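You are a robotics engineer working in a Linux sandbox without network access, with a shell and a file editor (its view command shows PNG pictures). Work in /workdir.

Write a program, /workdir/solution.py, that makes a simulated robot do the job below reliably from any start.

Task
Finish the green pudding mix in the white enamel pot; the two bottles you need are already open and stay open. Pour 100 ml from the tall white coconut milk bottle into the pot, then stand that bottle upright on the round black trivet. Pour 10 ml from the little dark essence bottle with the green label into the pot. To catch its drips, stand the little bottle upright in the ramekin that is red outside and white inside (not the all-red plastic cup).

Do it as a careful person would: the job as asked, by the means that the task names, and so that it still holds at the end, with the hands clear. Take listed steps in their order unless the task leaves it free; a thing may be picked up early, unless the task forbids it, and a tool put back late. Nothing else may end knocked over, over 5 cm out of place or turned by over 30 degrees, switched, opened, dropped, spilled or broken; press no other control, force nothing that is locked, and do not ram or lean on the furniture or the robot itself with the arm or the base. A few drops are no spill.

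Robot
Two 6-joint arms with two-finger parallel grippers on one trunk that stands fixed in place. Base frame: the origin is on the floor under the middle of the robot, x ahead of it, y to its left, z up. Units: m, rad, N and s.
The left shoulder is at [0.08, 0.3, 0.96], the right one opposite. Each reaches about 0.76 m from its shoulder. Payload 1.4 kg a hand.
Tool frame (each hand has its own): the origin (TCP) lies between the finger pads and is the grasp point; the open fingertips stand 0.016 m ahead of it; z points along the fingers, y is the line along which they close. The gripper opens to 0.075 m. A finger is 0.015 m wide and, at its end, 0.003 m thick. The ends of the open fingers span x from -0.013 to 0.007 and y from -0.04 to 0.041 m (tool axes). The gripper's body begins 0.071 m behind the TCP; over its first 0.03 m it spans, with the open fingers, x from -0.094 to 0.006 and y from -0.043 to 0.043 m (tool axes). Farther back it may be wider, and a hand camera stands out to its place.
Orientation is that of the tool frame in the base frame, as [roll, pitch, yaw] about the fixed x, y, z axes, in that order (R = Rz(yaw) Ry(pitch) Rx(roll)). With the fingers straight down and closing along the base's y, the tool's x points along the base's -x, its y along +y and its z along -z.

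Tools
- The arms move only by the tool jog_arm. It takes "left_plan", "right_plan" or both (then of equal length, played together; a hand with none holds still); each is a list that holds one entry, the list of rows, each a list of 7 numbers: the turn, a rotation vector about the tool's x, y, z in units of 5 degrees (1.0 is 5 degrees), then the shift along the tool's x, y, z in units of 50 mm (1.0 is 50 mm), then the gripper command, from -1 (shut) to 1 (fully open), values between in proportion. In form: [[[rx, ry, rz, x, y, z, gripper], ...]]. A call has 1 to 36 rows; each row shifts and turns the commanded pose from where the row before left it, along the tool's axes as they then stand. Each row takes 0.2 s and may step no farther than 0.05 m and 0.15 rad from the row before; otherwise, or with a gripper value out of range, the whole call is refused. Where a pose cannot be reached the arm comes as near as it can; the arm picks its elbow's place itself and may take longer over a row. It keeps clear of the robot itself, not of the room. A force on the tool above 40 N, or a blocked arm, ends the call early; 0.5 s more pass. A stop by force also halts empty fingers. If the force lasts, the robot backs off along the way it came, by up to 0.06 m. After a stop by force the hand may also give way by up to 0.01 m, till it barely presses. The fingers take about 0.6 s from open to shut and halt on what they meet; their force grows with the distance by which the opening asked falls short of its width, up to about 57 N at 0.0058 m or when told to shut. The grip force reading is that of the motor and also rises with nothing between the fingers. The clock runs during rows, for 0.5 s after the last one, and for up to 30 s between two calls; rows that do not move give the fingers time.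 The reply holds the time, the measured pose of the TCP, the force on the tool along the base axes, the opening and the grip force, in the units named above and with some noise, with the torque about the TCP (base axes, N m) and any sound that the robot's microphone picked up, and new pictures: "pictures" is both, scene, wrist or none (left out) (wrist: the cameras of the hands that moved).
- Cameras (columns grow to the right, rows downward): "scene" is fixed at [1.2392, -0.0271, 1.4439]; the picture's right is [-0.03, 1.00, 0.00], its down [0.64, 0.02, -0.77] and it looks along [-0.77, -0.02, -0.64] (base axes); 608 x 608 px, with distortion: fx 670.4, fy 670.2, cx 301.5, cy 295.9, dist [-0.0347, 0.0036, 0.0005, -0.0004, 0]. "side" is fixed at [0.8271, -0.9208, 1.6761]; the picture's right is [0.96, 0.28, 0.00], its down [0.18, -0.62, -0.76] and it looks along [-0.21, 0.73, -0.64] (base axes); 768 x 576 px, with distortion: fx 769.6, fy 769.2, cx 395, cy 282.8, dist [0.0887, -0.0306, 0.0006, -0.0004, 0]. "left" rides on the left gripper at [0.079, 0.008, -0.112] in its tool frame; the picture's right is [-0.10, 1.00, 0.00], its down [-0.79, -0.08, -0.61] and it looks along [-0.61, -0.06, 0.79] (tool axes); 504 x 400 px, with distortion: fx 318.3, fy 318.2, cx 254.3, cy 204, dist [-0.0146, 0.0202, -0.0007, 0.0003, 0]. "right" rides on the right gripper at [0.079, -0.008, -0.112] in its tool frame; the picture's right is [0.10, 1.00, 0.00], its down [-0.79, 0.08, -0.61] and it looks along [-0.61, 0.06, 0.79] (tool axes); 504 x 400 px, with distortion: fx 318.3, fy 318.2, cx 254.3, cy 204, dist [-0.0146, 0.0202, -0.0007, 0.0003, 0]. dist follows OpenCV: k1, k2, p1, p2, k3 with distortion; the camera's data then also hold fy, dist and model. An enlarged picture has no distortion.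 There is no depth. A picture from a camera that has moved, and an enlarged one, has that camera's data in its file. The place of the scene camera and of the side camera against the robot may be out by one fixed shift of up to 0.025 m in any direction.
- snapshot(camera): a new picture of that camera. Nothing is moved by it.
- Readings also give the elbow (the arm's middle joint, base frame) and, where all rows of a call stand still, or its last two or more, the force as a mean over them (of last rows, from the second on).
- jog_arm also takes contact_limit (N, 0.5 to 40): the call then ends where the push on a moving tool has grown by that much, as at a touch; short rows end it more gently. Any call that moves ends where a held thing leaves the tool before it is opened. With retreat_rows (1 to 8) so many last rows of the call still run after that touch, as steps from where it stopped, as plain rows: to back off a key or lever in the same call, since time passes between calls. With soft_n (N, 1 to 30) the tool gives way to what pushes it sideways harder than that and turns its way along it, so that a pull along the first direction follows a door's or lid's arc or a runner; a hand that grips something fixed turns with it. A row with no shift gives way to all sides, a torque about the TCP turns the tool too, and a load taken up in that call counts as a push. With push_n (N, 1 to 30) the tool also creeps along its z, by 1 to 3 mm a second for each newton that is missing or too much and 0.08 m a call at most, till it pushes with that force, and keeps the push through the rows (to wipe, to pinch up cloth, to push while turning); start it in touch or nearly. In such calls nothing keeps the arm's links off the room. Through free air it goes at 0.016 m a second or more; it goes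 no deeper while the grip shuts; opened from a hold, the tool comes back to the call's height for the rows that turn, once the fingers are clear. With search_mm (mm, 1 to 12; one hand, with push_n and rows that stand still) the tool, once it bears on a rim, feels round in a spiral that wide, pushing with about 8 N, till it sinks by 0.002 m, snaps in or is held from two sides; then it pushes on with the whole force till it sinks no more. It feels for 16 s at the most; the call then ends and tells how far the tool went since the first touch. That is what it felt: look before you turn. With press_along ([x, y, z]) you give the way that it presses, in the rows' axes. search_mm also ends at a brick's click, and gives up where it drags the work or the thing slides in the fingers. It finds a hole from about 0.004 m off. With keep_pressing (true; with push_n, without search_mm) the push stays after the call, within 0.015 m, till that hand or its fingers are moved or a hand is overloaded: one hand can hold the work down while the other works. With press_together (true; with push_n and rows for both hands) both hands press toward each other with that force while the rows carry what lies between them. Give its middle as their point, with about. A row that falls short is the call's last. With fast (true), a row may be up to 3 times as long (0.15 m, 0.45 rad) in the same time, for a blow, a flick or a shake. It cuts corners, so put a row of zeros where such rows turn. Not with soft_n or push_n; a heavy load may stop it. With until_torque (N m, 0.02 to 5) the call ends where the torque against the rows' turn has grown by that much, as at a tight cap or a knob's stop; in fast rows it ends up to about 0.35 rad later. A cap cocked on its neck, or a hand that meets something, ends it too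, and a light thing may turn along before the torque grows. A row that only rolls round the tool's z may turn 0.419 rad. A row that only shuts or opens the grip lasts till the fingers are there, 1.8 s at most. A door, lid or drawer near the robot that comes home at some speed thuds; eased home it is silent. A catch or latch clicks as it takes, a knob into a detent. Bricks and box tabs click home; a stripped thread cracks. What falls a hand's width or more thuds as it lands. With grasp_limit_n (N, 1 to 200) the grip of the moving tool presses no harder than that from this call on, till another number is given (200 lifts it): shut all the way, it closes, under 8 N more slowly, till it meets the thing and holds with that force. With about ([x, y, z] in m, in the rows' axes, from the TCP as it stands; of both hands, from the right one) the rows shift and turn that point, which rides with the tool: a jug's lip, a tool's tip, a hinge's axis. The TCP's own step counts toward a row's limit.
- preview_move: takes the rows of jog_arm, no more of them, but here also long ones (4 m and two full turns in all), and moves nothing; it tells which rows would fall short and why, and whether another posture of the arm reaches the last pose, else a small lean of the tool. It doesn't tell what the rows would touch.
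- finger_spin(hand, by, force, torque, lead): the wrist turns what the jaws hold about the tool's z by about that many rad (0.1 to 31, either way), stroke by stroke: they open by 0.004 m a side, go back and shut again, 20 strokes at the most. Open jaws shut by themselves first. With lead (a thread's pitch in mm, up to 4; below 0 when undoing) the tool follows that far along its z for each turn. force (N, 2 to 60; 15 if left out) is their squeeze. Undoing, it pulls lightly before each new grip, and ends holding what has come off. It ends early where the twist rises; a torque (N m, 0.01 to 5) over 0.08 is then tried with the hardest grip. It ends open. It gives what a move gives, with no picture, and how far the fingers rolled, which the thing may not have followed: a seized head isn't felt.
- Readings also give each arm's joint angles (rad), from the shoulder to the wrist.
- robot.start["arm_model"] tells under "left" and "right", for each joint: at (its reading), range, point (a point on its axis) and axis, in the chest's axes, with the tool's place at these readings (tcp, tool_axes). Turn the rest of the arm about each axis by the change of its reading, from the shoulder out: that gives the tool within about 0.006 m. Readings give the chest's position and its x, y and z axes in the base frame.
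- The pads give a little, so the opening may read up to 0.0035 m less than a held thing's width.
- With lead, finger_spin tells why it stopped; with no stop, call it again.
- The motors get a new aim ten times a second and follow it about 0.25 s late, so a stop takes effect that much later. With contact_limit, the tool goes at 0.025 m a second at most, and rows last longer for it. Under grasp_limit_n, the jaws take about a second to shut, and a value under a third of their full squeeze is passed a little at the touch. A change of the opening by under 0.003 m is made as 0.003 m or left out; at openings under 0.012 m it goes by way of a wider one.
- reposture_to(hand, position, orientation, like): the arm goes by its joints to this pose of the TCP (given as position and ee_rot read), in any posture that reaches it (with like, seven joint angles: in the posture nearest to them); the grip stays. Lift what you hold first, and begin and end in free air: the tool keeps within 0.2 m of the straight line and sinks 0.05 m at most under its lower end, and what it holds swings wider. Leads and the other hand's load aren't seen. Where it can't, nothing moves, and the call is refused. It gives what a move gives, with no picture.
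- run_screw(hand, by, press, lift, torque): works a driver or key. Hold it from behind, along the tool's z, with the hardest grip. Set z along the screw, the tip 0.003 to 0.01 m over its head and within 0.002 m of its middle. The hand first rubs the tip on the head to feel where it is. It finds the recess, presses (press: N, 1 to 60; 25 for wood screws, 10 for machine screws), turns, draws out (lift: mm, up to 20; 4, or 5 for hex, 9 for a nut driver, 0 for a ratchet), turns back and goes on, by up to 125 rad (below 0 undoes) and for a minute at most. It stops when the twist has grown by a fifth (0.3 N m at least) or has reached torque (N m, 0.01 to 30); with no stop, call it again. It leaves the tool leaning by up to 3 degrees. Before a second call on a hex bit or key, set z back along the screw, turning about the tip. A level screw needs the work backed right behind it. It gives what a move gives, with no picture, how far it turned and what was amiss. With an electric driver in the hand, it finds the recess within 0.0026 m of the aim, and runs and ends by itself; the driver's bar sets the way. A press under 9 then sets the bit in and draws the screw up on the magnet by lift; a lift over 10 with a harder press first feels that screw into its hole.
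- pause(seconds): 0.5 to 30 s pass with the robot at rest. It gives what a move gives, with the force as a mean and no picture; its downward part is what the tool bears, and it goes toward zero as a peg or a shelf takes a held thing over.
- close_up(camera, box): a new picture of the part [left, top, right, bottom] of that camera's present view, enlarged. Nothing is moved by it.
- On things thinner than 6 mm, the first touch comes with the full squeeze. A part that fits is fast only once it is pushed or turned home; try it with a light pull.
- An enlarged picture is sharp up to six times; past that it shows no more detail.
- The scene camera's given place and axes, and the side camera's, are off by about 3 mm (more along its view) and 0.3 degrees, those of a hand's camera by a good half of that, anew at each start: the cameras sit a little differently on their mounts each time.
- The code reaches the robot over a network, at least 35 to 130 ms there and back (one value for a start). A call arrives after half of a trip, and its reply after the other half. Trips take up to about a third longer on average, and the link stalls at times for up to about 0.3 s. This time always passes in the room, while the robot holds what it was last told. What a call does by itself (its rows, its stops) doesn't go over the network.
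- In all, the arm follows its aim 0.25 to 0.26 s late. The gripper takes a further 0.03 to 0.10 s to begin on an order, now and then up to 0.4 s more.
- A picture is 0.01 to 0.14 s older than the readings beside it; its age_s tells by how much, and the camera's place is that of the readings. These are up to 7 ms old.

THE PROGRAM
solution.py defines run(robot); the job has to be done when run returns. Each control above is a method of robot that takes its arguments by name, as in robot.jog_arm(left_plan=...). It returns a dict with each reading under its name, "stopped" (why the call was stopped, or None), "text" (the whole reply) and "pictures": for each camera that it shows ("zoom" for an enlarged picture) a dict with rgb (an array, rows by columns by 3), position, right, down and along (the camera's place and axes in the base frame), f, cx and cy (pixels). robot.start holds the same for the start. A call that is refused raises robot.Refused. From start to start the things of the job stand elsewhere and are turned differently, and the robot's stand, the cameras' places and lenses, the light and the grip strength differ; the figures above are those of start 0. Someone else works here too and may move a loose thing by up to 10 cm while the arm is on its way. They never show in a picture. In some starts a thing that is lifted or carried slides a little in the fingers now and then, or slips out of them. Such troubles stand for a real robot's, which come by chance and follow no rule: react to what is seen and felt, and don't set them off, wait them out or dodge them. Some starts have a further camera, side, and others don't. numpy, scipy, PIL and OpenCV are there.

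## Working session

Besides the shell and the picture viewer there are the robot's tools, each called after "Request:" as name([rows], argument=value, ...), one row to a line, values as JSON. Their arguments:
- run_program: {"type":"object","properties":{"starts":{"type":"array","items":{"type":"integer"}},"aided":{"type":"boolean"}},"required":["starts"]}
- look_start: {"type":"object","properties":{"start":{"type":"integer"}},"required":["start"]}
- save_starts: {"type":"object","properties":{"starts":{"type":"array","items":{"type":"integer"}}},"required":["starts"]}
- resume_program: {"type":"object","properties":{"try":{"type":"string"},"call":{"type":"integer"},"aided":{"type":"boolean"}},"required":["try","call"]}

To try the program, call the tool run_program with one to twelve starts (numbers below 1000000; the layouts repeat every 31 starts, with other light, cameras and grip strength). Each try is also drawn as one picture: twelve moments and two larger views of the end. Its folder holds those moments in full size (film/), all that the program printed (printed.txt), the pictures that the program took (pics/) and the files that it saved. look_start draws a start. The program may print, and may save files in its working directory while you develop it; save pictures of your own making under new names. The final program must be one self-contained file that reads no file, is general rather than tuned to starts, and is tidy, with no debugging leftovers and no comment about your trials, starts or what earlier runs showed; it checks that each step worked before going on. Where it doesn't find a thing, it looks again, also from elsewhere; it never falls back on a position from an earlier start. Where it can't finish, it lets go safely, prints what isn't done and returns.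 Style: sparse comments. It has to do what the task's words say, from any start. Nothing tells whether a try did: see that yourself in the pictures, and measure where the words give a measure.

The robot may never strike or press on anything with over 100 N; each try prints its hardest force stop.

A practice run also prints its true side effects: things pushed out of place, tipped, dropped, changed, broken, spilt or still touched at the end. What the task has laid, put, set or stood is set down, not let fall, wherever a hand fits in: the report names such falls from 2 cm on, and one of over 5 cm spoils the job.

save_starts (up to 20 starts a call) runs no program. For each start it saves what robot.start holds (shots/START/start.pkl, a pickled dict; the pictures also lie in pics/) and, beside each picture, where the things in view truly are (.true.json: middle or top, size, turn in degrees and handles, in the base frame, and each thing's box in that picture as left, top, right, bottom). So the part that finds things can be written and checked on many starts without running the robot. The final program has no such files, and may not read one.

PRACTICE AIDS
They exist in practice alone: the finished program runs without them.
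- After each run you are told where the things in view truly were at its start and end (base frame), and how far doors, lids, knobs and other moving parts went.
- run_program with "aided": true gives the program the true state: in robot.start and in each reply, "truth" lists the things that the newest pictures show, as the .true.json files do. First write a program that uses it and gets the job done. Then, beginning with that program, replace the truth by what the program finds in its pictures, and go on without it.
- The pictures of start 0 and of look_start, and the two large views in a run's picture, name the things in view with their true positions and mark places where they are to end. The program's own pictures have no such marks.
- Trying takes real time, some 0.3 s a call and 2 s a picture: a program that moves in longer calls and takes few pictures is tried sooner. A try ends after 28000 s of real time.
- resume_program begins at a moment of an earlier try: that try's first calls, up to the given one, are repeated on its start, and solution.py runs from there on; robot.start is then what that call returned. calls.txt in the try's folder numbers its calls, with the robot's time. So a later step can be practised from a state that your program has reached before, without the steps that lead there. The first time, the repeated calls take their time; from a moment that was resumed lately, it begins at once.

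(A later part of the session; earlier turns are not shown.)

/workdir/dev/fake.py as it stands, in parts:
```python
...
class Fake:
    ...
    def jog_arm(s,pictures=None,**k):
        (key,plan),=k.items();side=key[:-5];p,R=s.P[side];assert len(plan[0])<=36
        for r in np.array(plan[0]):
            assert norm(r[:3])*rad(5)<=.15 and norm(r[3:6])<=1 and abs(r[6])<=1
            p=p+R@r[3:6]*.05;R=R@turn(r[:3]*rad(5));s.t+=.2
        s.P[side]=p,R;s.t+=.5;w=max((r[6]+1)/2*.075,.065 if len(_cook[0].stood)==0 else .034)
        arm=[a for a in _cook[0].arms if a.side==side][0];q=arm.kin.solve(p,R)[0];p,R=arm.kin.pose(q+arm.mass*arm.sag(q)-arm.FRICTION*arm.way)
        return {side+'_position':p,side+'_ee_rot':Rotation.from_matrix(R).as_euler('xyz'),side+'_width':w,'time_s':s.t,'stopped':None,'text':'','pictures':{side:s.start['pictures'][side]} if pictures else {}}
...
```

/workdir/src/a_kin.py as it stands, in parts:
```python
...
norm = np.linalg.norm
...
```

```bash
cd /workdir && cat src/e_plan.py src/f_gauge.py dev/wrap.py dev/sum.py dev/w.py dev/build.sh
```

```text
class Step(namedtuple("Step", "bottle millilitres margin holder floor leeway mass dips height ahead looks capacity flow")):
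    """One bottle's part of the job.

    Leeway is how far above the holder's floor the bottle may seem to land. Looks are offsets (back, up, dip)
    from the grasp. Capacity gives the millilitres that stay in the bottle at each of the tilts, running on
    below zero as the tilt is read some degrees out; what is over that runs out at flow times its square a second.
    """


TILTS = rad([60, 70, 75, 80, 85, 110])
STEPS = [
    Step(MILK, 100, 2.5, TRIVET, floor=0.018, leeway=0.04, mass=0.3, dips=rad([15, 10, 20, 5, 25]), height=0.113, ahead=0.003,
         looks=[(0.16, 0.03, rad(27)), (0.085, 0, 0), (0.052, 0, 0)],
         capacity=[502, 454, 403, 313, 208, -300], flow=0.006),
    Step(ESSENCE, 10, 0.5, RAMEKIN, floor=0.011, leeway=0.022, mass=0.08, dips=rad([30, 34, 38, 44]), height=0.046, ahead=0.008,
         looks=[(0.1, 0.03, rad(15)), (0.045, 0, 0), (0, 0, 0)],
         capacity=[52, 44, 37, 28, 18, -27], flow=0.11)]
REST_TILT, USUAL_TILT, FULL_TILT = rad([62, 87, 101])


def shortfall(value, wanted):
    """0 from the wanted value on, 1 at none of it, and rising steeply below that."""
    return np.maximum(0, 1 - value / wanted) ** 2 - 50 * np.minimum(0, value / wanted)


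def minimise(cost, low, high, count=300):
    """Samples within bounds, ever more closely round the best samples."""
    random = np.random.default_rng(0)
    x = random.uniform(low, high, (3 * count, len(low)))
    for spread in (0.15, 0.1, 0.06, 0.03, 0.015):
        best = x[np.argsort(cost(x))[:20]]
        x = np.vstack([best, best[random.integers(0, 20, count)] + random.normal(0, spread, (count, len(low))) * np.subtract(high, low)])
        x = np.clip(x, low, high)
    costs = cost(x)
    return x[costs.argmin()], costs.min()


def strain(room, arm, q, margin, grip=None, skip=(), gap=0.006):
    """How near joint angles bring the arm to its limits or to the things about; over 1 is too near."""
    return np.maximum(shortfall(margin, 0.12), shortfall(room.clearance(arm, q, grip, skip) - gap, 0.03))


def plan_heading(room, arm, grip, foot, offsets, skip):
    """The best heading of the fingers for taking or leaving a bottle by way of these offsets, and its cost."""
    aside = rad(np.arange(-80, 81, 4))
    headings = bearing(foot - arm.kin.base) + aside
    cost = np.max([strain(room, arm, *arm.solve(*grip.pose(foot, headings, *offset)), skip=skip) for offset in offsets], 0)
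    cost += 0.5 * aside ** 2
    return headings[cost.argmin()], cost.min()


def plan_pick(room, arm, grip, step):
    offsets = [*step.looks, (0, 0, 0), (0.015, 0.04, 0)]
    return plan_heading(room, arm, grip, room.places[step.bottle], offsets, [step.bottle])


def plan_place(room, arm, grip, foot, step):
    offsets = [(0, 0.06, 0), (0, 0, 0), (0.04, 0, 0), (0.07, 0.02, 0)]
    return plan_heading(room, arm, grip, foot, offsets, [step.bottle, step.holder])


def plan_pour(room, arm, grip):
    """Joint angles from which a roll of the wrist alone pours into the pot, and their cost."""
    pot = room.places[POT]

    def postures(x):
        aside, dip, dx, dy, high, way = x.T
        tilts = np.array([REST_TILT, USUAL_TILT, FULL_TILT])[:, None]
        rolls = np.arccos(np.clip((np.cos(tilts) - np.sin(grip.dip) * np.sin(dip)) / (np.cos(grip.dip) * np.cos(dip)), -1, 1))
        rolls *= np.sign(way)
        R = tool_axes(bearing(pot - arm.kin.base) + aside, dip, rolls[1])
        mouth = pot + np.c_[dx, dy, POT.height + high] - 0.015 * R @ grip.axis
        q, margin = arm.solve(mouth - R @ grip.point(grip.shape.height), R)
        q = q + np.multiply.outer(rolls - rolls[1], np.eye(6)[5] * arm.kin.sign)
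        return q, np.minimum(margin - 0.02, arm.kin.high[5] - np.abs(q[2, :, 5]) + 0.03)

    def cost(x):
        q, margin = postures(x)
        aside, dip, dx, dy, high, _ = x.T
        return (strain(room, arm, q, margin, grip, [grip.shape], 0.022).max(0) + 0.6 * room.hidden_level(arm, q[0], grip) ** 2
                + 0.2 * aside ** 2 + 0.5 * (dip - grip.dip) ** 2 + (np.hypot(dx, dy) / 0.07) ** 4 + (high / 0.25) ** 2)

    x, least = minimise(cost, [-1.2, -0.1, -0.06, -0.06, 0.02, -1], [1.2, 0.8, 0.06, 0.06, 0.17, 1], 150)
    return postures(x[None])[0][0, 0], least


def plan_travel(room, arm, goal, skip=()):
    """A curve of joint angles to the goal that rises or draws back where things are in the way."""
    t = np.linspace(0, 1, 21)[:, None]
    blend = np.hstack([(1 - t) ** 3, 3 * t * (1 - t) ** 2, 3 * t * t * (1 - t), t ** 3])
    ends = np.array([arm.q, goal])
    p, R = arm.pose(ends)
    gaps = room.clearance(arm, ends, arm.grip, skip)
    wanted = np.minimum(0.055, np.minimum(gaps[0] + 0.25 * t, gaps[1] + 0.25 * (1 - t)))[:, 0]

    def paths(x):
        up, back = x[:, :2, None], x[:, 2:, None]
        bends, margin = arm.solve(p + up * UP - back * level(bearing(p - arm.kin.base)), R)
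        return blend @ np.stack([arm.q + 0 * bends[:, 0], bends[:, 0], bends[:, 1], goal + 0 * bends[:, 0]], 1), margin.min(1)

    def cost(x):
        path, margin = paths(x)
        lack = (wanted - room.clearance(arm, path, arm.grip, skip)).max(1)
        return shortfall(0.04 - lack, 0.04) + shortfall(margin + 0.3, 0.3) + 0.3 * norm(x, axis=1)

    x, least = minimise(cost, [0, 0, -0.1, -0.1], [0.35, 0.35, 0.3, 0.3], 40)
    if least > 1.2:
        raise Trouble("there is no clear way for the %s arm" % arm.side)
    return paths(x[None])[0][0]


class Window:
    """A stretch of the pot's far wall, watched in close-ups of one camera."""

    PITCH = 0.0001
    HEIGHTS = np.arange(0.03, 0.066, PITCH)
    SECTOR = 16

    def __init__(self, room, camera, angle):
        self.room, self.camera = room, camera
        angles = angle + rad(np.arange(-24, 24, 0.25))
        self.points = wall(room.places[POT], room.cameras[camera], angles, self.HEIGHTS).swapaxes(0, 1)
        self.heights, self.doubts = self.edge()

    def edge(self):
        """For each sector the height at which the green of the mix gives way to the enamel, and its doubt."""
        view = self.room.view(self.camera, self.points.mean((0, 1)), 0.085)
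        uv = view.project(self.points)
        sectors = (-1, self.SECTOR, len(self.HEIGHTS))
        colours = view.sample(view.log, uv).reshape(*sectors, 3)
        usable = (view.shows(uv).reshape(sectors) & (colours.max(-1) < np.log(265))).all(1)
        slopes = ndimage.gaussian_filter1d((colours[..., 2] - colours[..., 1]).mean(1), 5, 1, order=1)
        slopes = slopes * ndimage.minimum_filter1d(usable, 41, 1, mode="constant")
        rows = 1 + slopes[:, 1:-1].argmax(1)
        a, b, c = (slopes[np.arange(len(rows)), rows + i] for i in (-1, 0, 1))
        noise = np.median(np.abs(slopes[slopes != 0])) + 1e-4 if slopes.any() else np.inf
        heights = self.HEIGHTS[rows] + self.PITCH * (c - a) / (2 * (2 * b - a - c) + 1e-12)
        return heights, np.where(np.minimum(a, c) > 4 * noise, 0.0005 * noise / np.maximum(b, 1e-9), np.inf)


class Gauge:
    """Measures what has come into the pot by how far the edge of the mix has climbed its far wall."""

    ML_PER_METRE = 1e6 * np.pi * 0.0967 ** 2

    def __init__(self, room):
        windows = [Window(room, camera, angle) for camera in room.cameras for angle in rad([-46, 0, 46])]
        self.windows = [window for window in windows if np.isfinite(window.doubts).sum() > 2]

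    def read(self):
        """Millilitres added since the gauge was set, and their doubt."""
        amounts, weights = [], []
        for window in self.windows:
            heights, doubts = window.edge()
            amounts += list((heights - window.heights) * self.ML_PER_METRE)
            weights += list(1 / (0.25 + (doubts ** 2 + window.doubts ** 2) * self.ML_PER_METRE ** 2))
        amounts, weights = np.array(amounts), np.array(weights)
        if (weights > 0).sum() < 4:
            return 0.0, np.inf
        amount = weighted_median(amounts, weights)
        scatter = 0.3 + 1.5 * weighted_median(np.abs(amounts - amount), weights)
        for _ in range(4):
            trust = weights / (1 + ((amounts - amount) / (2 * scatter)) ** 2) ** 2
            amount = np.average(amounts, weights=trust)
        return amount, scatter * norm(trust) / trust.sum()


def weighted_median(values, weights):
    order = np.argsort(values)
    return values[order[np.searchsorted(np.cumsum(weights[order]), weights.sum() / 2)]]


class Dose:
    """Keeps count of what a bottle has given, and works out the tilt for its next go."""

    HOLD = 2.0

    def __init__(self, step):
        self.step, self.poured, self.guessed = step, 0.0, False
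        self.content = self.holds(REST_TILT)

    def holds(self, tilt):
        return np.interp(tilt, TILTS, self.step.capacity)

    def excess(self, wanted):
        """How much has to stand above the lip for the wanted amount to run out in one go."""
        return (wanted + np.sqrt(wanted ** 2 + 4 * wanted / (self.step.flow * (self.HOLD + 1)))) / 2

    def done(self):
        return self.poured > self.step.millilitres - self.step.margin

    def wanted(self):
        whole, missing = self.step.millilitres, self.step.millilitres - self.poured
        return missing if missing < 0.15 * whole else min(0.7 * missing, 0.4 * whole)

    def tilt(self):
        return np.interp(self.content - self.excess(self.wanted()), self.step.capacity[::-1], TILTS[::-1])

    def book(self, tilt, poured, doubt):
        gain = max(poured - self.poured, 0.0)
        self.content, self.poured = self.holds(tilt) + self.excess(gain + doubt) - gain, poured


# ---- practice logging ----
import time as _time, traceback as _tb
np.set_printoptions(precision=3, suppress=True, linewidth=200)
_LOG=open('log.txt','w');_T={};_S={'t':0,'n':0,'pic':0}
_NAMES={'coconut milk bottle':MILK,'pandan essence bottle':ESSENCE,'enamel pot':POT,'ramekin':RAMEKIN,'trivet':TRIVET,'fluted pudding mould':MOULD}
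def _log(*a): print('[%d %.0fs p%d]'%(_S['n'],_S['t'],_S['pic']),*a,file=_LOG,flush=True)
def _note(r):
    _S['t']=r.get('time_s',_S['t']);_S['pic']+=len(r.get('pictures') or {})
    for t in r.get('truth') or []:
        if t['name'] in _NAMES and 'centre' in t: _T[_NAMES[t['name']]]=t
def _foot(sh):
    t=_T.get(sh)
    if not t: return np.full(3,np.nan)
    p=np.array(t['centre'],float);p[2]=t['foot_top_z'][0]
    return p+(0.024*level(np.array(rad(t['yaw']))) if sh is POT else 0)
mm=lambda v:(np.asarray(v)*1000).round(1)
class _Robot:
    def __init__(s,r): s.r=r;s.start=r.start;s.Refused=r.Refused;_note(r.start)
    def __getattr__(s,n):
        def f(**k):
            r=getattr(s.r,n)(**k);_S['n']+=1;_note(r)
            odd=[l for l in r['text'].split('\n') if any(w in l for w in('reach','sound','hear','short','thud','near as'))]
            if r.get('stopped') or odd: _log('!!',r.get('stopped'),odd)
            return r
        return f
def _wrap(cls,name,after):
    f=getattr(cls,name)
    def g(s,*a,**k):
        r=f(s,*a,**k)
        try: after(s,r,*a,**k)
        except Exception: _log(_tb.format_exc())
        return r
    setattr(cls,name,g)
_wrap(Room,'find',lambda s,r,sh,v:_log('find',sh.name,r,*((s.places[sh],'err',mm(s.places[sh]-_foot(sh))) if sh in s.places else ()),*(('handle',np.degrees(s.handle).round(),(_T[POT]['yaw']+180)%360) if sh is POT and POT in _T and s.handle is not None else ())))
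_wrap(Room,'candidates',lambda s,r,sh,v:_log('  cand',sh.name,[('%.2f'%c[0],*c[1][:2].round(3).tolist()) for c in r[:3]]))
_wrap(Room,'inspect',lambda s,r,sh,*a:_log('  inspect',sh.name,{c:('%.2f'%h[0],mm(h[1]-_foot(sh)).tolist()) for c,h in r.items()}))
_wrap(Room,'align',lambda s,r,sh,f:_log('align',sh.name,mm(f-_foot(sh))))
_wrap(Room,'refine',lambda s,r,sh:_log('refine',sh.name,'err',mm(r-_foot(sh))))
_wrap(Cook,'recover',lambda s,r,arm:_log('recovered',arm.side))
_wrap(Cook,'choose',lambda s,r,st:_log('choose',r[0].side,np.degrees(r[1].dip).round()))
def _fol(s,r,path,*a,**k):
    g=np.atleast_2d(path)[-1];_log('  follow',s.side[0],k,'p',s.pose()[0],'err',mm(s.pose()[0]-s.pose(g)[0]),'dq',mm(s.q-g),'trim',mm(s.trim),'q3 %.2f'%s.q[2])
_wrap(Arm,'follow',_fol)
_wrap(Arm,'weigh',lambda s,r:_log('weigh %.3f'%s.mass,mm(s.trim)))
_wrap(Arm,'set_opening',lambda s,r,o:_log('opening',o,s.width))
def _look(s,r,*a):
    p,R=s.arm.pose();_log('look',s.shape.name,r,'score %.2f'%_S.get('score',0),'tool',mm((s.foot+UP*.0-p)@R),'err',mm(s.foot-_foot(s.shape)),'bias',np.degrees(turn_of(s.arm.bias)).round(1))
_wrap(Sightings,'look',_look)
_wrap(Shape,'search',lambda s,r,*a,**k:_S.update(score=r[0][0] if r else 0))
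def _held(c,tag):
    for arm in c.arms:
        if arm.grip:
            v=c.room.view('scene');sh=arm.grip.shape;t=_T.get(sh);f,a=arm.held()
            if t: _log('held',tag,sh.name,'centre err(tool)',mm((np.array(t['centre'])-f-a*sh.height/2)@arm.pose()[1]),'tilt',t['tilt'],np.degrees(np.arccos(a[2])).round(1),'w',arm.width)
def _grasp(s,r,arm,grip,st):
    _log('grasp',r,arm.grip and (np.degrees(arm.grip.dip).round(1),mm(arm.grip[2:])));_held(s,'grasp')
_wrap(Cook,'grasp',_grasp)
_wrap(Cook,'pick',lambda s,r,st:_held(s,'lifted'))
_wrap(Cook,'roll_to',lambda s,r,arm,tilt,**k:_log('roll %.1f -> %.2f'%(np.degrees(tilt),np.degrees(r))) if tilt>REST_TILT+.11 else None)
_wrap(Cook,'measure_out',lambda s,r,*a:_held(s,'poured'))
_wrap(Cook,'set_down',lambda s,r,arm,st,foot,h:_log('set_down',r,'droop',mm(arm.droop)))
_wrap(Cook,'stands',lambda s,r,st:_log('stands',r,'true offset',mm(_foot(st.bottle)-_foot(st.holder)),'tilt',_T.get(st.bottle,{}).get('tilt')))
_wrap(Cook,'hover',lambda s,r,*a:_held(s,'hover'))
_wrap(Window,'edge',lambda s,r:(_log('  window',s.camera,np.isfinite(r[1]).sum(),mm(np.median(r[0])),mm(np.median(r[1])*30)),_W.append((_S['pic'],s.camera,s.points[::8,::40],s.room.cameras[s.camera].eye.copy(),s.room.places[POT].copy(),[a.balls(a.q,a.grip) for a in s.room.arms],_S.get('go',0)))))
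_W=[]
def _read(s,r): _log('GAUGE %.2f +- %.2f'%r);_S['go']=_S.get('go',0)+1
_wrap(Gauge,'read',_read)
_wrap(Gauge,'__init__',lambda s,r,room:(_log('GAUGE set',len(s.windows)),_S.update(go=_S.get('go',0)+1)))
_plan_pour=plan_pour
def plan_pour(room,arm,grip):
    r=_plan_pour(room,arm,grip)
    if arm.grip: _log('pour plan',r[0],'cost %.2f hidden %.2f'%(r[1],room.hidden_level(arm,r[0],grip)),'mouth',mm(arm.held(r[0])[0]+arm.held(r[0])[1]*grip.shape.height-room.places[POT]))
    return r
_run=run;_cook=[]
_wrap(Cook,'__init__',lambda s,r,rb:_cook.append(s))
def run(robot):
    import pickle
    try: _run(_Robot(robot))
    except Exception: print(_tb.format_exc()[-700:]);_log(_tb.format_exc())
    pickle.dump(_W,open('windows.pkl','wb'))
    print('poured',[round(float(v.poured),1) for v in _cook[0].doses.values()],'stood',len(_cook[0].stood),'t',_S['t'],'pics',_S['pic'])
import sys,re,glob
# compact view of run logs: python dev/sum.py 014 [tags regex] [starts]
run=sys.argv[1];pat=sys.argv[2] if len(sys.argv)>2 else 'pulses';only=sys.argv[3:]
for f in sorted(glob.glob(f'/workdir/runs/{run}_start*/log.txt'),key=lambda f:int(re.findall(r'start(\d+)',f)[0])):
    s=re.findall(r'start(\d+)',f)[0]
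    if only and s not in only: continue
    L=[re.sub(r'^\[(\d+) \d+s p\d+\]',r'\1',l.rstrip()) for l in open(f)]
    if pat=='pulses':
        o=''
        for l in L:
            if 'GAUGE set' in l: o+='\n   '
            elif m:=re.search(r'roll \S+ -> (\S+)',l): o+=' %.1f:'%float(m[1])
            elif m:=re.search(r'GAUGE (\S+)',l): o+='%.1f'%float(m[1])
        print('==',s,o)
    else:
        print('==',s)
        for l in L:
            if re.search(pat,l): print('  ',re.sub(r' +',' ',re.sub(r'np.float64|bottle | dq.*|centre ','',l))[:170])
exec(open('/workdir/dev/v.py').read())
for f in sorted(glob.glob('/workdir/src/[c-z]_*.py')): exec(open(f).read())
import time
class FakeRobot:
    def __init__(s,st): s.start=st
def setup(s):
    rb=FakeRobot(start(s));arms=[Arm(rb,'left'),Arm(rb,'right')];room=Room(rb,arms)
    T=truths(s)
    for o in (s+31,s-31):
        if os.path.exists(f'/workdir/shots/{o}') and o>=0: T={**truths(o),**T}
    room.places={NAMES[n]:foot_of(t) for n,t in T.items() if n in NAMES}
    room.handle=np.array(rad(T['enamel pot']['yaw'])+np.pi)
    return arms,room,T
#!/bin/bash
cd /workdir; cat src/[a-z]_*.py > solution.py; [ "$1" = dev ] && cat dev/wrap.py >> solution.py; [ -n "$2" ] && cat $2 >> solution.py; python -c "import ast;ast.parse(open('solution.py').read())"; wc -l solution.py
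```

```bash
cd /workdir && python dev/sum.py 014 pulses; python dev/sum.py 014 'held|grasp|choose|pour plan|!!|set_down|stands' 23 1 10; ls runs/014_start23* | head -20; ls runs/014_start23*/film; cat dev/v.py dev/t.py
```

```text
== 1 
    73.1:-0.1 77.8:-0.1 81.5:0.0 84.6:12.8 87.3:49.7 89.0:73.8 89.8:95.2 89.3:95.8 89.8:97.9
    69.5:-0.0 73.8:0.0 76.8:-0.0 79.7:-0.1 82.6:-0.0 85.2:0.0 88.1:2.9 90.1:4.7 92.4:8.7 92.8:8.8 93.5:9.0 94.2:8.9 95.4:10.7
== 4 
    73.3:0.1 77.7:-0.1 81.4:0.1 84.7:22.4 86.7:58.3 88.3:88.1 88.2:101.0
    69.5:0.1 73.5:-0.0 76.9:-0.1 80.0:0.1 82.4:0.0 85.2:2.2 87.4:5.0 89.2:7.0 90.4:8.6 91.1:9.2 91.6:9.8
== 7 
    73.2:0.1 77.5:0.2 81.2:0.1 84.7:21.6 86.8:57.2 88.2:89.3 88.0:99.6
    69.4:0.1 73.6:-0.0 77.1:0.1 80.0:0.0 82.5:-0.0 85.3:6.2 86.3:6.6 88.0:9.8
== 10 
    73.5:0.1 77.7:0.0 81.7:0.1 85.0:0.0 88.7:37.3 90.4:71.2 91.3:95.0 90.9:99.7
    69.4:0.1 73.6:-0.0 76.9:0.0 80.1:0.0 82.6:0.0 85.4:0.0 88.4:0.0 91.6:3.2 93.5:3.6 96.1:6.6 97.4:7.9 98.3:8.6 99.1:9.5
== 12 
    73.2:-0.1 77.9:
    77.7:-0.1 81.7:-0.1 84.8:1.431.6
    90.0:37.8 90.7:58.1 91.0:72.3
    69.5:0.0 73.8:0.2 76.5:-0.0 79.8:-0.0 82.5:-0.0 85.2:0.0 88.1:0.1 91.1:4.0 93.2:6.2 94.4:6.3 96.5:9.6
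== 14 
    73.0:-0.2 77.9:
    77.6:-0.1 81.2:-0.10.1
    87.7:18.9 89.9:53.6 91.2:77.7 91.6:91.1 91.5:97.2 91.4:97.8
    69.3:0.0 73.6:-0.0 76.7:-0.0 79.7:-0.0 82.5:-0.1 85.1:0.0 88.2:-0.0 91.2:5.8 92.6:6.6 94.2:8.9 94.5:8.9 95.6:10.8
== 22 
    73.4:0.1 77.8:0.1 81.6:0.8 84.7:25.7 86.8:62.9 87.8:88.5 88.1:102.7
    69.3:-0.0 73.7:-0.0 77.1:-0.1 79.8:-0.1 82.6:-0.0 85.2:5.2 86.7:7.2 87.9:8.1 88.6:9.5 88.9:9.6
== 23 
    73.7:-0.1 78.3:-0.0 81.6:0.1 84.9:6.4 87.8:46.5 89.3:84.2 89.5:98.9
    69.5:0.0 73.6:-0.0 76.9:-0.0 80.2:0.1 82.6:0.0 85.4:-0.0 88.5:0.3 91.2:3.4 93.5:3.4 96.5:6.7 97.6:6.7 99.3:6.7 100.5:6.7 100.7:6.8 100.3:6.8 100.6:6.8 100.7:6.8 100.7:6.8 100.5:6.8 100.4:6.8
== 1
   14 choose right 15.0
   28 grasp True ((14.4), array([117.3, 0.6]))
   29 held grasp milk err(tool) [ 5.3 -0.4 4.6] tilt 1 0.4 w 0.0669
   30 !! stopped in row 9 (right hand): the held thing left the tool; the commanded pose is now the measured one []
   39 choose right 15.0
   50 grasp True ((15.2), array([113.3, 2.9]))
   51 held grasp milk err(tool) [ 5.3 -3.3 4.3] tilt 0 0.2 w 0.0667
   52 !! stopped in row 10 (right hand): the held thing left the tool; the commanded pose is now the measured one []
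   61 choose right 15.0
   71 grasp True ((15.2), array([113.5, 3.5]))
   72 held grasp milk err(tool) [5.4 0.4 3.7] tilt 0 0.1 w 0.0653
   73 !! stopped in row 8 (right hand): the held thing left the tool; the commanded pose is now the measured one []
   82 choose right 15.0
   99 grasp True ((15.0), array([113.8, 3. ]))
   100 held grasp milk err(tool) [ 4.8 -2.5 4.2] tilt 0 0.0 w 0.0653
   101 !! stopped in row 9 (right hand): the held thing left the tool; the commanded pose is now the measured one []
   110 choose right 15.0
   125 grasp True ((15.2), array([112.3, 1.7]))
   126 held grasp milk err(tool) [5.1 0.7 4. ] tilt 0 0.1 w 0.0653
   128 held lifted milk err(tool) [6.9 0.1 4.8] tilt 1 0.8 w 0.0653
   130 pour plan [ 0.683 1.234 0.684 -0.153 1.218 0.992] cost 0.45 hidden 0.22 mouth [-40.4 17.8 234.9]
   205 held poured milk err(tool) [ 3.3 -8.6 5.2] tilt 62 62.5 w 0.0651
   211 held hover milk err(tool) [6.3 2.1 6.7] tilt 6 0.5 w 0.0651
   220 set_down True droop 5.9
   225 stands True true offset [18. 2. 18.] tilt 0
   231 choose right 30.0
   245 grasp True ((30.0), array([47. , 8.1]))
   246 held grasp essence err(tool) [ 2.5 -3. -0.7] tilt 0 0.2 w 0.0334
   248 held lifted essence err(tool) [ 2.6 -3.4 -0.2] tilt 0 0.1 w 0.0334
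   250 pour plan [ 0.719 1.29 0.641 -0.179 1.907 1.122] cost 0.39 hidden 0.24 mouth [-16.4 1.5 189.4]
   354 held poured essence err(tool) [-7.3 -6.7 5.8] tilt 62 62.4 w 0.0328
   361 held hover essence err(tool) [ 0.7 -0.5 3.4] tilt 7 0.3 w 0.0328
   370 set_down True droop 11.8
   375 stands True true offset [ 4. 15. 8.] tilt 0
== 10
   14 choose right 5.0
   24 grasp True ((5.2), array([114.4, 2.6]))
   25 held grasp milk err(tool) [-18.4 5.9 -12. ] tilt 1 0.3 w 0.0674
   27 held lifted milk err(tool) [-16. 5.2 -11.5] tilt 2 1.2 w 0.0674
   29 pour plan [ 0.552 1.353 0.645 -0.437 1.099 1.095] cost 1.06 hidden 0.16 mouth [-72.3 -16.9 231.1]
   97 held poured milk err(tool) [ 5. 18.4 -5.4] tilt 59 61.7 w 0.0667
   103 held hover milk err(tool) [-17.2 3.4 -10.2] tilt 2 0.1 w 0.0657
   112 set_down True droop -19.4
   117 stands True true offset [ 7. -3. 18.] tilt 0
   123 choose left 34.0
   136 grasp True ((33.8), array([47.9, 7.6]))
   137 held grasp essence err(tool) [ 3.2 5.3 -3.1] tilt 1 0.3 w 0.0333
   138 !! stopped in row 11 (left hand): the held thing left the tool; the commanded pose is now the measured one []
   147 choose left 34.0
   157 grasp True ((34.1), array([46.8, 7.1]))
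   158 held grasp essence err(tool) [ 2.9 4.7 -3.1] tilt 0 0.1 w 0.0331
   160 held lifted essence err(tool) [ 5.1 5.1 -4. ] tilt 0 0.3 w 0.0331
   162 pour plan [ 0.263 1.136 0.816 -0.035 1.846 -1.083] cost 0.37 hidden 0.05 mouth [ 24.8 30.5 188.8]
   278 held poured essence err(tool) [ 5.9 -10.3 1.1] tilt 60 62.1 w 0.0329
   286 held hover essence err(tool) [14.4 5.4 4.2] tilt 9 0.3 w 0.0327
   294 set_down True droop 10.6
   299 stands True true offset [12. -5. 8.] tilt 0
== 23
   14 choose right 15.0
   25 grasp True ((14.9), array([113.7, 2.9]))
   26 held grasp milk err(tool) [-15.9 6.1 -16.2] tilt 0 0.0 w 0.0674
   28 held lifted milk err(tool) [-14.2 6.8 -16.6] tilt 1 0.6 w 0.0674
   30 pour plan [ 0.645 1.262 0.757 -0.378 1.473 1.037] cost 0.36 hidden 0.00 mouth [-28. 23.6 229. ]
   98 held poured milk err(tool) [ -0.7 19.6 -18.7] tilt 62 62.2 w 0.067
   104 held hover milk err(tool) [-19.9 2.9 -14.2] tilt 1 1.1 w 0.067
   114 set_down True droop -19.5
   119 stands True true offset [10. 3. 18.] tilt 0
   125 choose left 34.0
   139 grasp True ((34.3), array([44.4, 8.8]))
   140 held grasp essence err(tool) [-0.1 3.9 -4. ] tilt 0 0.1 w 0.034
   142 held lifted essence err(tool) [ 1.5 4.3 -4.8] tilt 1 0.3 w 0.0338
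   144 pour plan [ 0.355 0.824 1.333 -0.158 1.768 -1.055] cost 0.30 hidden 0.00 mouth [ 11.1 18.9 187.1]
   319 held hover essence err(tool) [ 5.6 4.3 -4. ] tilt 19 0.5 w 0.033
   325 set_down True droop 7.6
calls.txt
film
film.png
log.txt
pics
printed.txt
solution.py
windows.pkl
00_0s.png
01_17s.png
02_30s.png
03_58s.png
04_96s.png
05_118s.png
06_130s.png
07_154s.png
08_196s.png
09_294s.png
10_348s.png
11_399s.png
exec(open('/workdir/dev/u.py').read())
exec(open('/workdir/src/b_see.py').read())
NAMES={'coconut milk bottle':MILK,'pandan essence bottle':ESSENCE,'enamel pot':POT,'ramekin':RAMEKIN,'trivet':TRIVET}
def foot_of(t):
    p=np.array(t['centre'],float);p[2]=0.76
    if t['name']=='enamel pot': p+=0.024*np.array([np.cos(rad(t['yaw'])),np.sin(rad(t['yaw'])),0])
    return p
def feet(s):
    T=truths(s)
    if 'trivet' not in T: T={**truths(s+31),**T} if os.path.exists(f'/workdir/shots/{s+31}') else T
    return {NAMES[n]:foot_of(t) for n,t in T.items() if n in NAMES}
def overlay(view,fits,k=2,crop=None,gamma=0.8):
    im=cv2.resize((255*(view.rgb/255)**gamma).astype(np.uint8),None,fx=k,fy=k,interpolation=cv2.INTER_CUBIC)
    for sh,foot,axis in fits:
        uv,n,seen,shown=sh.contour(view,foot,axis)
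        for p in uv[shown]: cv2.circle(im,tuple(int(v) for v in ((p+0.5)*k-0.5)*16),26,(255,0,255),-1,cv2.LINE_AA,4)
    if crop:
        uv=(fits[0][0].contour(view,*fits[0][1:])[0]*k);a=np.maximum(0,uv.min(0)-crop).astype(int);b=(uv.max(0)+crop).astype(int)
        im=im[a[1]:b[1],a[0]:b[0]]
    return im
def grid(L,cols,size,out='dev/m.png',labels=None):
    T=[]
    for i,im in enumerate(L):
        k=size/max(im.shape[:2]) if im.size else 1
        im=cv2.resize(im,None,fx=k,fy=k,interpolation=cv2.INTER_AREA if k<1 else cv2.INTER_CUBIC) if im.size else np.zeros((1,1,3),np.uint8)
        im=np.ascontiguousarray(np.pad(im[:size,:size],((0,max(0,size-im.shape[0])),(0,max(0,size-im.shape[1])),(0,0))))
        if labels: cv2.putText(im,str(labels[i]),(2,13),0,0.45,(255,255,0))
        T.append(im)
    while len(T)%cols: T.append(0*T[0])
    Image.fromarray(np.vstack([np.hstack(T[i:i+cols]) for i in range(0,len(T),cols)])).save(out)
def local(v,sh,f,w=0.045,step=0.003,sigma=1.5):
    g=np.arange(-w,w,step);G=f+np.stack(np.meshgrid(g,g,[0]),-1).reshape(-1,3)
    return G[sh.edge_score(v,G,UP,sigma).argmax()]
exec(open('/workdir/dev/w.py').read())
np.set_printoptions(precision=3,suppress=True,linewidth=200)
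class Sight2(Sightings):
    def look(self, span, depth):
        arm, shape = self.arm, self.shape
        view = self.view = arm.look()
        hits = shape.search(view, self.foot, span, (depth, 0.03, 0.02, LEAN if self.seen else 0.08))
        score, foot, axis = self.hit = hits[0]
        p, R = arm.pose()
        top = foot + axis * shape.height*.9
        ray, far = unit(top - view.eye), norm(top - view.eye)
        across = unit(np.cross(ray, axis))
        frame = np.array([across, np.cross(ray, across), ray])
        weights = 1 / (0.001 + far * np.array([0.006, 0.008, 0.06 if depth>.002 else 1]))
        self.seen.append((p, arm.kin.pose(arm.q)[1], (top - p) @ R, axis @ R, weights[:, None] * frame, frame))
        fit = optimize.least_squares(self.misfit, np.r_[turn_of(arm.bias), top], loss="soft_l1", x_scale=0.01)
        arm.bias = turn(fit.x[:3])
        top = p + arm.pose()[1] @ self.seen[-1][2]
        self.foot = top + ray*((fit.x[3:]-top)@ray) - UP * shape.height *.9
    def misfit(self, x):
        bias, middle = turn(x[:3]), x[3:]
        errors = [x[:3] / 0.05, [(middle[2] - self.shape.height *.9 - self.stand) / 0.012]]
        for p, R, point, axis, weighted, frame in self.seen:
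            errors += [weighted @ (p + R @ bias @ point - middle), frame @ (R @ bias @ axis - UP) / [0.015, 0.06, 0.06]]
        return np.concatenate(errors)
L=[];LEAN=.02
for r,ns in (('0',(18,22,27,29)),('0',(47,51,56,58)),('3',(18,23,25,29)),('13',(18,21,23)),('14',None),('7',None)):
    arms,room,T=setup(int(r));foot=room.places[MILK];arm=arms[1]
    ns=ns or [int(os.path.basename(f)[:3]) for f in sorted(glob.glob(f'runs/011_start{r}/pics/*_right.png'))[1:4]]
    c0=View(start(int(r))['pictures']['right']);p0,R0=arm.pose();eye=(c0.eye-p0)@R0;ax=c0.axes@R0
    S=Sight2(arm,MILK,foot+[.01,.01,0])
    for i,n in enumerate(ns):
        c=load(f'runs/011_start{r}/pics/{n:03d}_right.png');v=View(c);R=v.axes.T@ax;arm.q=arm.kin.solve(v.eye-R@eye,R)[0]
        arm.look=lambda:arm.mounted(View(c))
        S.look((.06,.06,.03) if i==0 else (0,.012,.012),.03 if i==0 else .0005)
        print(r,n,'%.2f'%S.hit[0],((S.hit[1]-foot)*1000).round(0),((S.foot-foot)*1000).round(0),np.degrees(turn_of(arm.bias)).round(1))
        if i>=len(ns)-2: L.append(overlay(S.view,[(MILK,*S.hit[1:])],k=1)[:330,100:430])
grid(L,4,330)
```

```bash
cd /workdir && for s in 12 14; do grep -n -B7 -A3 '!!' runs/014_start$s/log.txt | grep -v window | cut -c1-260 | head -40; echo; done; grep -n 'blocked' runs/014_start12/calls.txt | cut -c1-300 | head; head -c 1500 runs/014_start12/calls.txt
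```

```text
76-[48 48s p39] GAUGE -0.06 +- 0.13
77-[49 53s p39]   follow r {'pace': 0.7, 'wait': 2.0, 'mass': np.float64(0.30900151050000796)} p [0.611 0.231 0.976] err [-0.6  0.  -4.5] dq [  0.8   0.2  15.5 -13.    1.1   3.1] trim [-0.9  5.1 -1.6 12.  -3.5 -0.3] q3 0.66
78-[49 53s p39] roll 77.8 -> 77.90
79:[50 58s p39] !! stopped in row 20 (right hand): the arm was blocked; the commanded pose is now the measured one []
80-[51 60s p39]   follow r {'pace': 0.5} p [0.605 0.217 0.987] err [ -2.4  -3.3 -25.8] dq [  -1.5 -121.9  327.8 -183.6   -2.2    1.6] trim [ -0.9 -14.3 -46.9  54.2  -3.5  -0.3] q3 0.57
81-[51 60s p39] recovered right
82-[53 60s p41]   cand pot [('1.59', 0.643, 0.117), ('0.12', 0.68, 0.06), ('0.07', 0.712, 0.16)]
--
126-[88 93s p67] GAUGE 1.39 +- 0.17
127:[89 98s p67] !! stopped in row 19 (right hand): the arm was blocked; the commanded pose is now the measured one []
128-[90 103s p67]   follow r {'wait': 3.0, 'free': False} p [0.615 0.218 0.932] err [-0.1 -1.7 -6.4] dq [-1.3 -1.6 20.2 -9.6  1.1 -1. ] trim [-0.9 -2.5 -4.5 21.2  0.5 -1.6] q3 0.63
135-[96 103s p73] GAUGE 31.56 +- 0.22
136:[97 106s p73] !! stopped in row 8 (right hand): the arm was blocked; the commanded pose is now the measured one []
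137-[98 108s p73]   follow r {'pace': 0.5} p [0.59  0.193 1.032] err [ -2.8  -3.6 -13.5] dq [  -0.5 -134.4  307.9 -157.     2.2   -0.9] trim [ -0.9 -10.3 -27.8  36.    0.5  -1.6] q3 0.55
138-[98 108s p73] recovered right
139-[100 108s p75]   cand pot [('1.41', 0.643, 0.117), ('0.11', 0.68, 0.06), ('0.07', 0.726, 0.155)]

76-[48 53s p37] GAUGE -0.18 +- 0.15
77-[49 57s p37]   follow r {'pace': 0.7, 'wait': 2.0, 'mass': np.float64(0.2855873923753453)} p [0.621 0.224 0.977] err [ -0.4   0.5 -12.8] dq [-0.1 15.6  4.7 -3.3 -4.2  8.1] trim [-1.  -7.2 -9.1 15.3 -0.7  1.1] q3 0.61
78-[49 57s p37] roll 77.7 -> 77.90
79:[50 62s p37] !! stopped in row 20 (right hand): the arm was blocked; the commanded pose is now the measured one []
80-[51 64s p37]   follow r {'pace': 0.5} p [0.62  0.217 1.001] err [ -2.2  -3.1 -15. ] dq [  -1.8  -61.8  177.2 -108.4   -1.9    1.5] trim [ -1.  -12.9 -51.3  56.2  -0.7   1.1] q3 0.57
81-[51 64s p37] recovered right
82-[53 64s p39]   cand pot [('1.68', 0.694, 0.121), ('0.24', 0.721, 0.06), ('0.09', 0.759, 0.156)]
--
106-[71 84s p51] roll 81.2 -> 81.25
107-[72 89s p51]   follow r {'wait': 3.0, 'free': False} p [0.626 0.22  0.965] err [ -0.6  -0.4 -10.7] dq [ 0.6  4.3 18.8 -7.2  2.4 -1.3] trim [-1.  -9.3  6.3 17.8 -7.  -0.8] q3 0.59
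112-[76 89s p55] GAUGE -0.12 +- 0.15
113:[77 94s p55] !! stopped in row 18 (right hand): the arm was blocked; the commanded pose is now the measured one []
114-[78 99s p55]   follow r {'wait': 3.0, 'free': False} p [0.622 0.216 0.918] err [-0.6 -0.8 -2.8] dq [-1.4 -3.1  9.4  1.9 -5.3 -1.9] trim [-1.  -9.3  6.3 17.8 -7.  -0.8] q3 0.64
119-[82 99s p59] GAUGE 0.08 +- 0.17
120:[83 102s p59] !! stopped in row 8 (right hand): the arm was blocked; the commanded pose is now the measured one []
121-[84 104s p59]   follow r {'pace': 0.5} p [0.607 0.202 1.025] err [ -3.9  -4.  -11.3] dq [  -1.1 -136.6  300.3 -142.9   -0.9    1.2] trim [ -1.   -9.  -21.4  24.4  -7.   -0.8] q3 0.54
122-[84 104s p59] recovered right
123-[86 104s p61]   cand pot [('1.66', 0.694, 0.121), ('0.23', 0.72, 0.059), ('0.11', 0.759, 0.155)]

1 3.5 s jog_arm
2 6.9 s jog_arm
3 6.9 s snapshot
4 7.0 s snapshot
5 7.7 s close_up
6 7.8 s close_up
7 7.9 s snapshot
8 8.0 s snapshot
9 10.7 s snapshot
10 10.7 s snapshot
11 11.1 s snapshot
12 11.2 s snapshot
13 11.8 s close_up
14 12.0 s close_up
15 17.1 s jog_arm
16 17.2 s snapshot
17 17.3 s snapshot
18 19.7 s jog_arm
19 22.6 s jog_arm
20 23.4 s jog_arm
21 24.8 s jog_arm
22 25.5 s jog_arm
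23 27.6 s jog_arm
24 29.1 s jog_arm
25 29.2 s snapshot
26 32.1 s jog_arm
27 32.2 s snapshot
28 32.3 s snapshot
29 32.4 s snapshot
30 36.8 s jog_arm
31 36.8 s snapshot
32 36.9 s snapshot
33 38.5 s jog_arm
34 39.9 s jog_arm
35 40.0 s close_up
36 40.0 s close_up
37 40.1 s close_up
38 40.2 s close_up
39 40.3 s close_up
40 40.4 s close_up
41 44.0 s jog_arm
42 48.3 s jog_arm
43 48.4 s close_up
44 48.4 s close_up
45 48.5 s close_up
46 48.6 s close_up
47 48.7 s close_up
48 48.8 s close_up
49 52.6 s jog_arm
50 57.6 s jog_arm
51 59.8 s jog_arm
52 59.8 s snapshot
53 59.9 s snapshot
54 62.2 s jog_arm
55 62.2 s snapshot
56 62.3 s snapshot
57 64.1 s jog_arm
58 65.4 s jog_arm
59 65.5 s close_up
60 65.6 s close_up
61 65.7 s close_up
62 65.7 s close_up
63 65.8 s close_up
64 65.9 s close_up
65 69.7 s jog_arm
66 74.3 s jog_arm
67 74.3 s close_up
68 74.4 s close_up
69 74.5 s close_up
70 74.6 s close_up
71 74.7 s close_up
72 74.7 s close_up
73 78.7 s jog_arm
74 83.3 s jog_arm
75 83.3 s close_up
76 83.4 s close_up
77 83.5 s close_up
78 83.6 s close_up
79 83.7 s close_up
80 83.8 s close_up
81 88.0 s jog_arm
82 92
```

```bash
cd /workdir && cat > solution.py <<'EOF'
import numpy as np
from scipy.spatial.transform import Rotation
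def run(robot):
    last=[robot.start]
    def go(tag,rows):
        r=robot.jog_arm(right_plan=[[list(map(float,x))+[-1.0] for x in rows]])
        last[0]=r
        print(tag,np.round(r['right_position'],4).tolist(),np.round(r['right_joint angles'],3).tolist(),(r['stopped'] or '')[:60])
        return r
    def up(d):
        R=Rotation.from_euler('xyz',last[0]['right_ee_rot']).as_matrix()
        return [0,0,0,*(R.T@np.array([0,0,d]))/0.05]
    def back(d):
        R=Rotation.from_euler('xyz',last[0]['right_ee_rot']).as_matrix()
        p=np.array(last[0]['right_position'])-[0.08,-0.3,0];p[2]=0;p/=np.linalg.norm(p)
        return [0,0,0,*(R.T@(-p*d))/0.05]
    Z=[0]*6
    s=np.sign(last[0]['right_joint angles'][5])
    print('q',last[0]['right_joint angles'],last[0]['right_position'])
    roll=lambda d:[[0,0,d/15,0,0,0]]*3
    go('roll-',roll(-16)+[Z]*3)
    go('roll+',roll(16)+[Z]*3)
    go('roll-',roll(-16)+[Z]*3)
    go('down',[up(-0.01)]*5+[Z]*2)
    go('up',[up(0.01)]*5+[Z]*2)
    for i in range(2):
        go('roll+',roll(10)+[Z]*3)
        go('roll-',roll(-10)+[Z]*3)
    go('roll+up',roll(10)+[up(0.002)]+[Z]*3)
    go('roll-up',roll(-10)+[up(0.002)]+[Z]*3)
    go('roll+',roll(10)+[Z]*3)
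    go('roll-',roll(-10)+[Z]*3)
    go('up',[up(0.002)]+[Z]*3)
    go('up',[up(0.002)]+[Z]*3)
EOF
```

```text
(no output)
```

Request:
resume_program(try="014_start12", call=49)

```text
start 12: the program ran to its end; ended at 80 s after 15 calls; force stops 0; side effects: coconut milk tipped; coconut milk is still touched; picture: runs/015_start12/film.png
truly, at the start (base frame, m): coconut milk bottle middle [0.721, -0.099, 0.859], turned -45.0 degrees; enamel pot middle [0.636, 0.129, 0.806], turned -53.0 degrees; trivet top [0.528, -0.124, 0.778], turned 122.0 degrees; pandan essence bottle middle [0.375, 0.173, 0.805], turned 83.0 degrees; ramekin middle [0.322, 0.052, 0.783], turned 132.0 degrees; fluted pudding mould middle [0.387, 0.373, 0.795], turned -45.0 degrees; lid middle [0.587, 0.332, 0.767], turned -45.0 degrees; trivet middle [0.528, -0.124, 0.769], turned 122.0 degrees; banana slice middle [0.531, 0.484, 0.768], turned -167.0 degrees; banana slice middle [0.511, 0.512, 0.768], turned -150.0 degrees; banana slice middle [0.565, 0.475, 0.768], turned -178.0 degrees; gas knob middle [0.189, 0.456, 0.807], turned to 0.0 degrees (shut 0.0, open 170.0); cartridge lock middle [0.331, 0.56, 0.798], slid to 0.0 (shut 0.0, open 0.01); cartridge cover middle [0.312, 0.569, 0.842], turned to -0.0 degrees (shut 0.0, open 120.0); banana slice middle [0.544, 0.518, 0.768], turned -141.0 degrees; banana slice middle [0.515, 0.547, 0.768], turned 125.0 degrees
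truly, at the end (base frame, m): coconut milk bottle middle [0.613, 0.226, 0.882], turned -37.0 degrees; enamel pot middle [0.636, 0.129, 0.806], turned -52.0 degrees; trivet top [0.528, -0.124, 0.778], turned 122.0 degrees; pandan essence bottle middle [0.375, 0.173, 0.805], turned 83.0 degrees; ramekin middle [0.322, 0.052, 0.783], turned 132.0 degrees; lid middle [0.587, 0.332, 0.767], turned -45.0 degrees; whisk middle [0.788, 0.255, 0.784], turned -47.0 degrees; cartridge cover middle [0.312, 0.569, 0.842], turned to -0.0 degrees (shut 0.0, open 120.0); gas knob middle [0.189, 0.456, 0.807], turned to 0.0 degrees (shut 0.0, open 170.0); cartridge lock middle [0.331, 0.56, 0.798], slid to 0.0 (shut 0.0, open 0.01); agar box flap middle [0.781, 0.442, 0.835], turned to -0.0 degrees (shut 0.0, open 150.0); banana slice middle [0.565, 0.475, 0.768], turned -178.0 degrees; fluted pudding mould middle [0.387, 0.373, 0.795], turned -45.0 degrees; banana slice middle [0.597, 0.489, 0.768], turned 141.0 degrees; box of agar powder middle [0.783, 0.444, 0.797], turned -45.0 degrees; banana slice middle [0.531, 0.484, 0.768], turned -167.0 degrees
truly, parts that move: gas knob turns from 0 (shut) to 170 (open) degrees: 0 at the start, 0 to 0 on the way, 0 at the end; cartridge lock slides from 0 (shut) to 10 (open) mm: 0 at the start, 0 to 0 on the way, 0 at the end; cartridge cover turns from 0 (shut) to 120 (open) degrees: -0 at the start, -0 to -0 on the way, -0 at the end; agar box flap turns from 0 (shut) to 150 (open) degrees: -0 at the start, -0 to -0 on the way, -0 at the end
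q [0.759, 1.262, 0.0, 0.66, -0.241, 1.792, 1.358] [0.6114, 0.2307, 0.9758]
roll- [0.6117, 0.229, 0.9777] [0.763, 1.258, 0.0, 0.623, -0.204, 1.794, 1.089] 
roll+ [0.6109, 0.2319, 0.979] [0.761, 1.262, 0.0, 0.651, -0.232, 1.794, 1.36] 
roll- [0.6119, 0.2293, 0.9825] [0.763, 1.26, 0.0, 0.602, -0.19, 1.796, 1.094] 
down [0.6127, 0.2322, 0.9251] [0.766, 1.358, 0.0, 0.613, -0.272, 1.799, 1.094] 
up [0.6066, 0.2253, 0.9284] [0.764, 1.29, 0.0, 0.646, -0.145, 1.796, 1.077] stopped in row 7 (right hand): the arm was blocked; the comm
roll+ [0.6051, 0.2246, 0.9143] [0.763, 1.293, 0.0, 0.693, -0.164, 1.799, 1.239] 
roll- [0.6054, 0.223, 0.9144] [0.764, 1.295, 0.0, 0.663, -0.138, 1.801, 1.08] 
roll+ [0.6056, 0.2245, 0.9137] [0.763, 1.297, 0.0, 0.689, -0.169, 1.799, 1.234] 
roll- [0.6052, 0.2233, 0.9143] [0.764, 1.295, 0.0, 0.667, -0.147, 1.799, 1.075] 
roll+up [0.6053, 0.2245, 0.912] [0.763, 1.297, 0.0, 0.695, -0.175, 1.798, 1.234] 
roll-up [0.605, 0.2238, 0.9145] [0.766, 1.295, 0.0, 0.668, -0.147, 1.801, 1.079] 
roll+ [0.6051, 0.2249, 0.9123] [0.763, 1.297, 0.0, 0.689, -0.164, 1.799, 1.236] 
roll- [0.6048, 0.2233, 0.9133] [0.766, 1.295, 0.0, 0.667, -0.143, 1.799, 1.073] 
up [0.6039, 0.2234, 0.9102] [0.766, 1.299, 0.0, 0.665, -0.134, 1.799, 1.072] stopped in row 4 (right hand): the arm was blocked; the comm
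up [0.604, 0.2235, 0.9104] [0.766, 1.299, 0.0, 0.665, -0.136, 1.799, 1.072]
```

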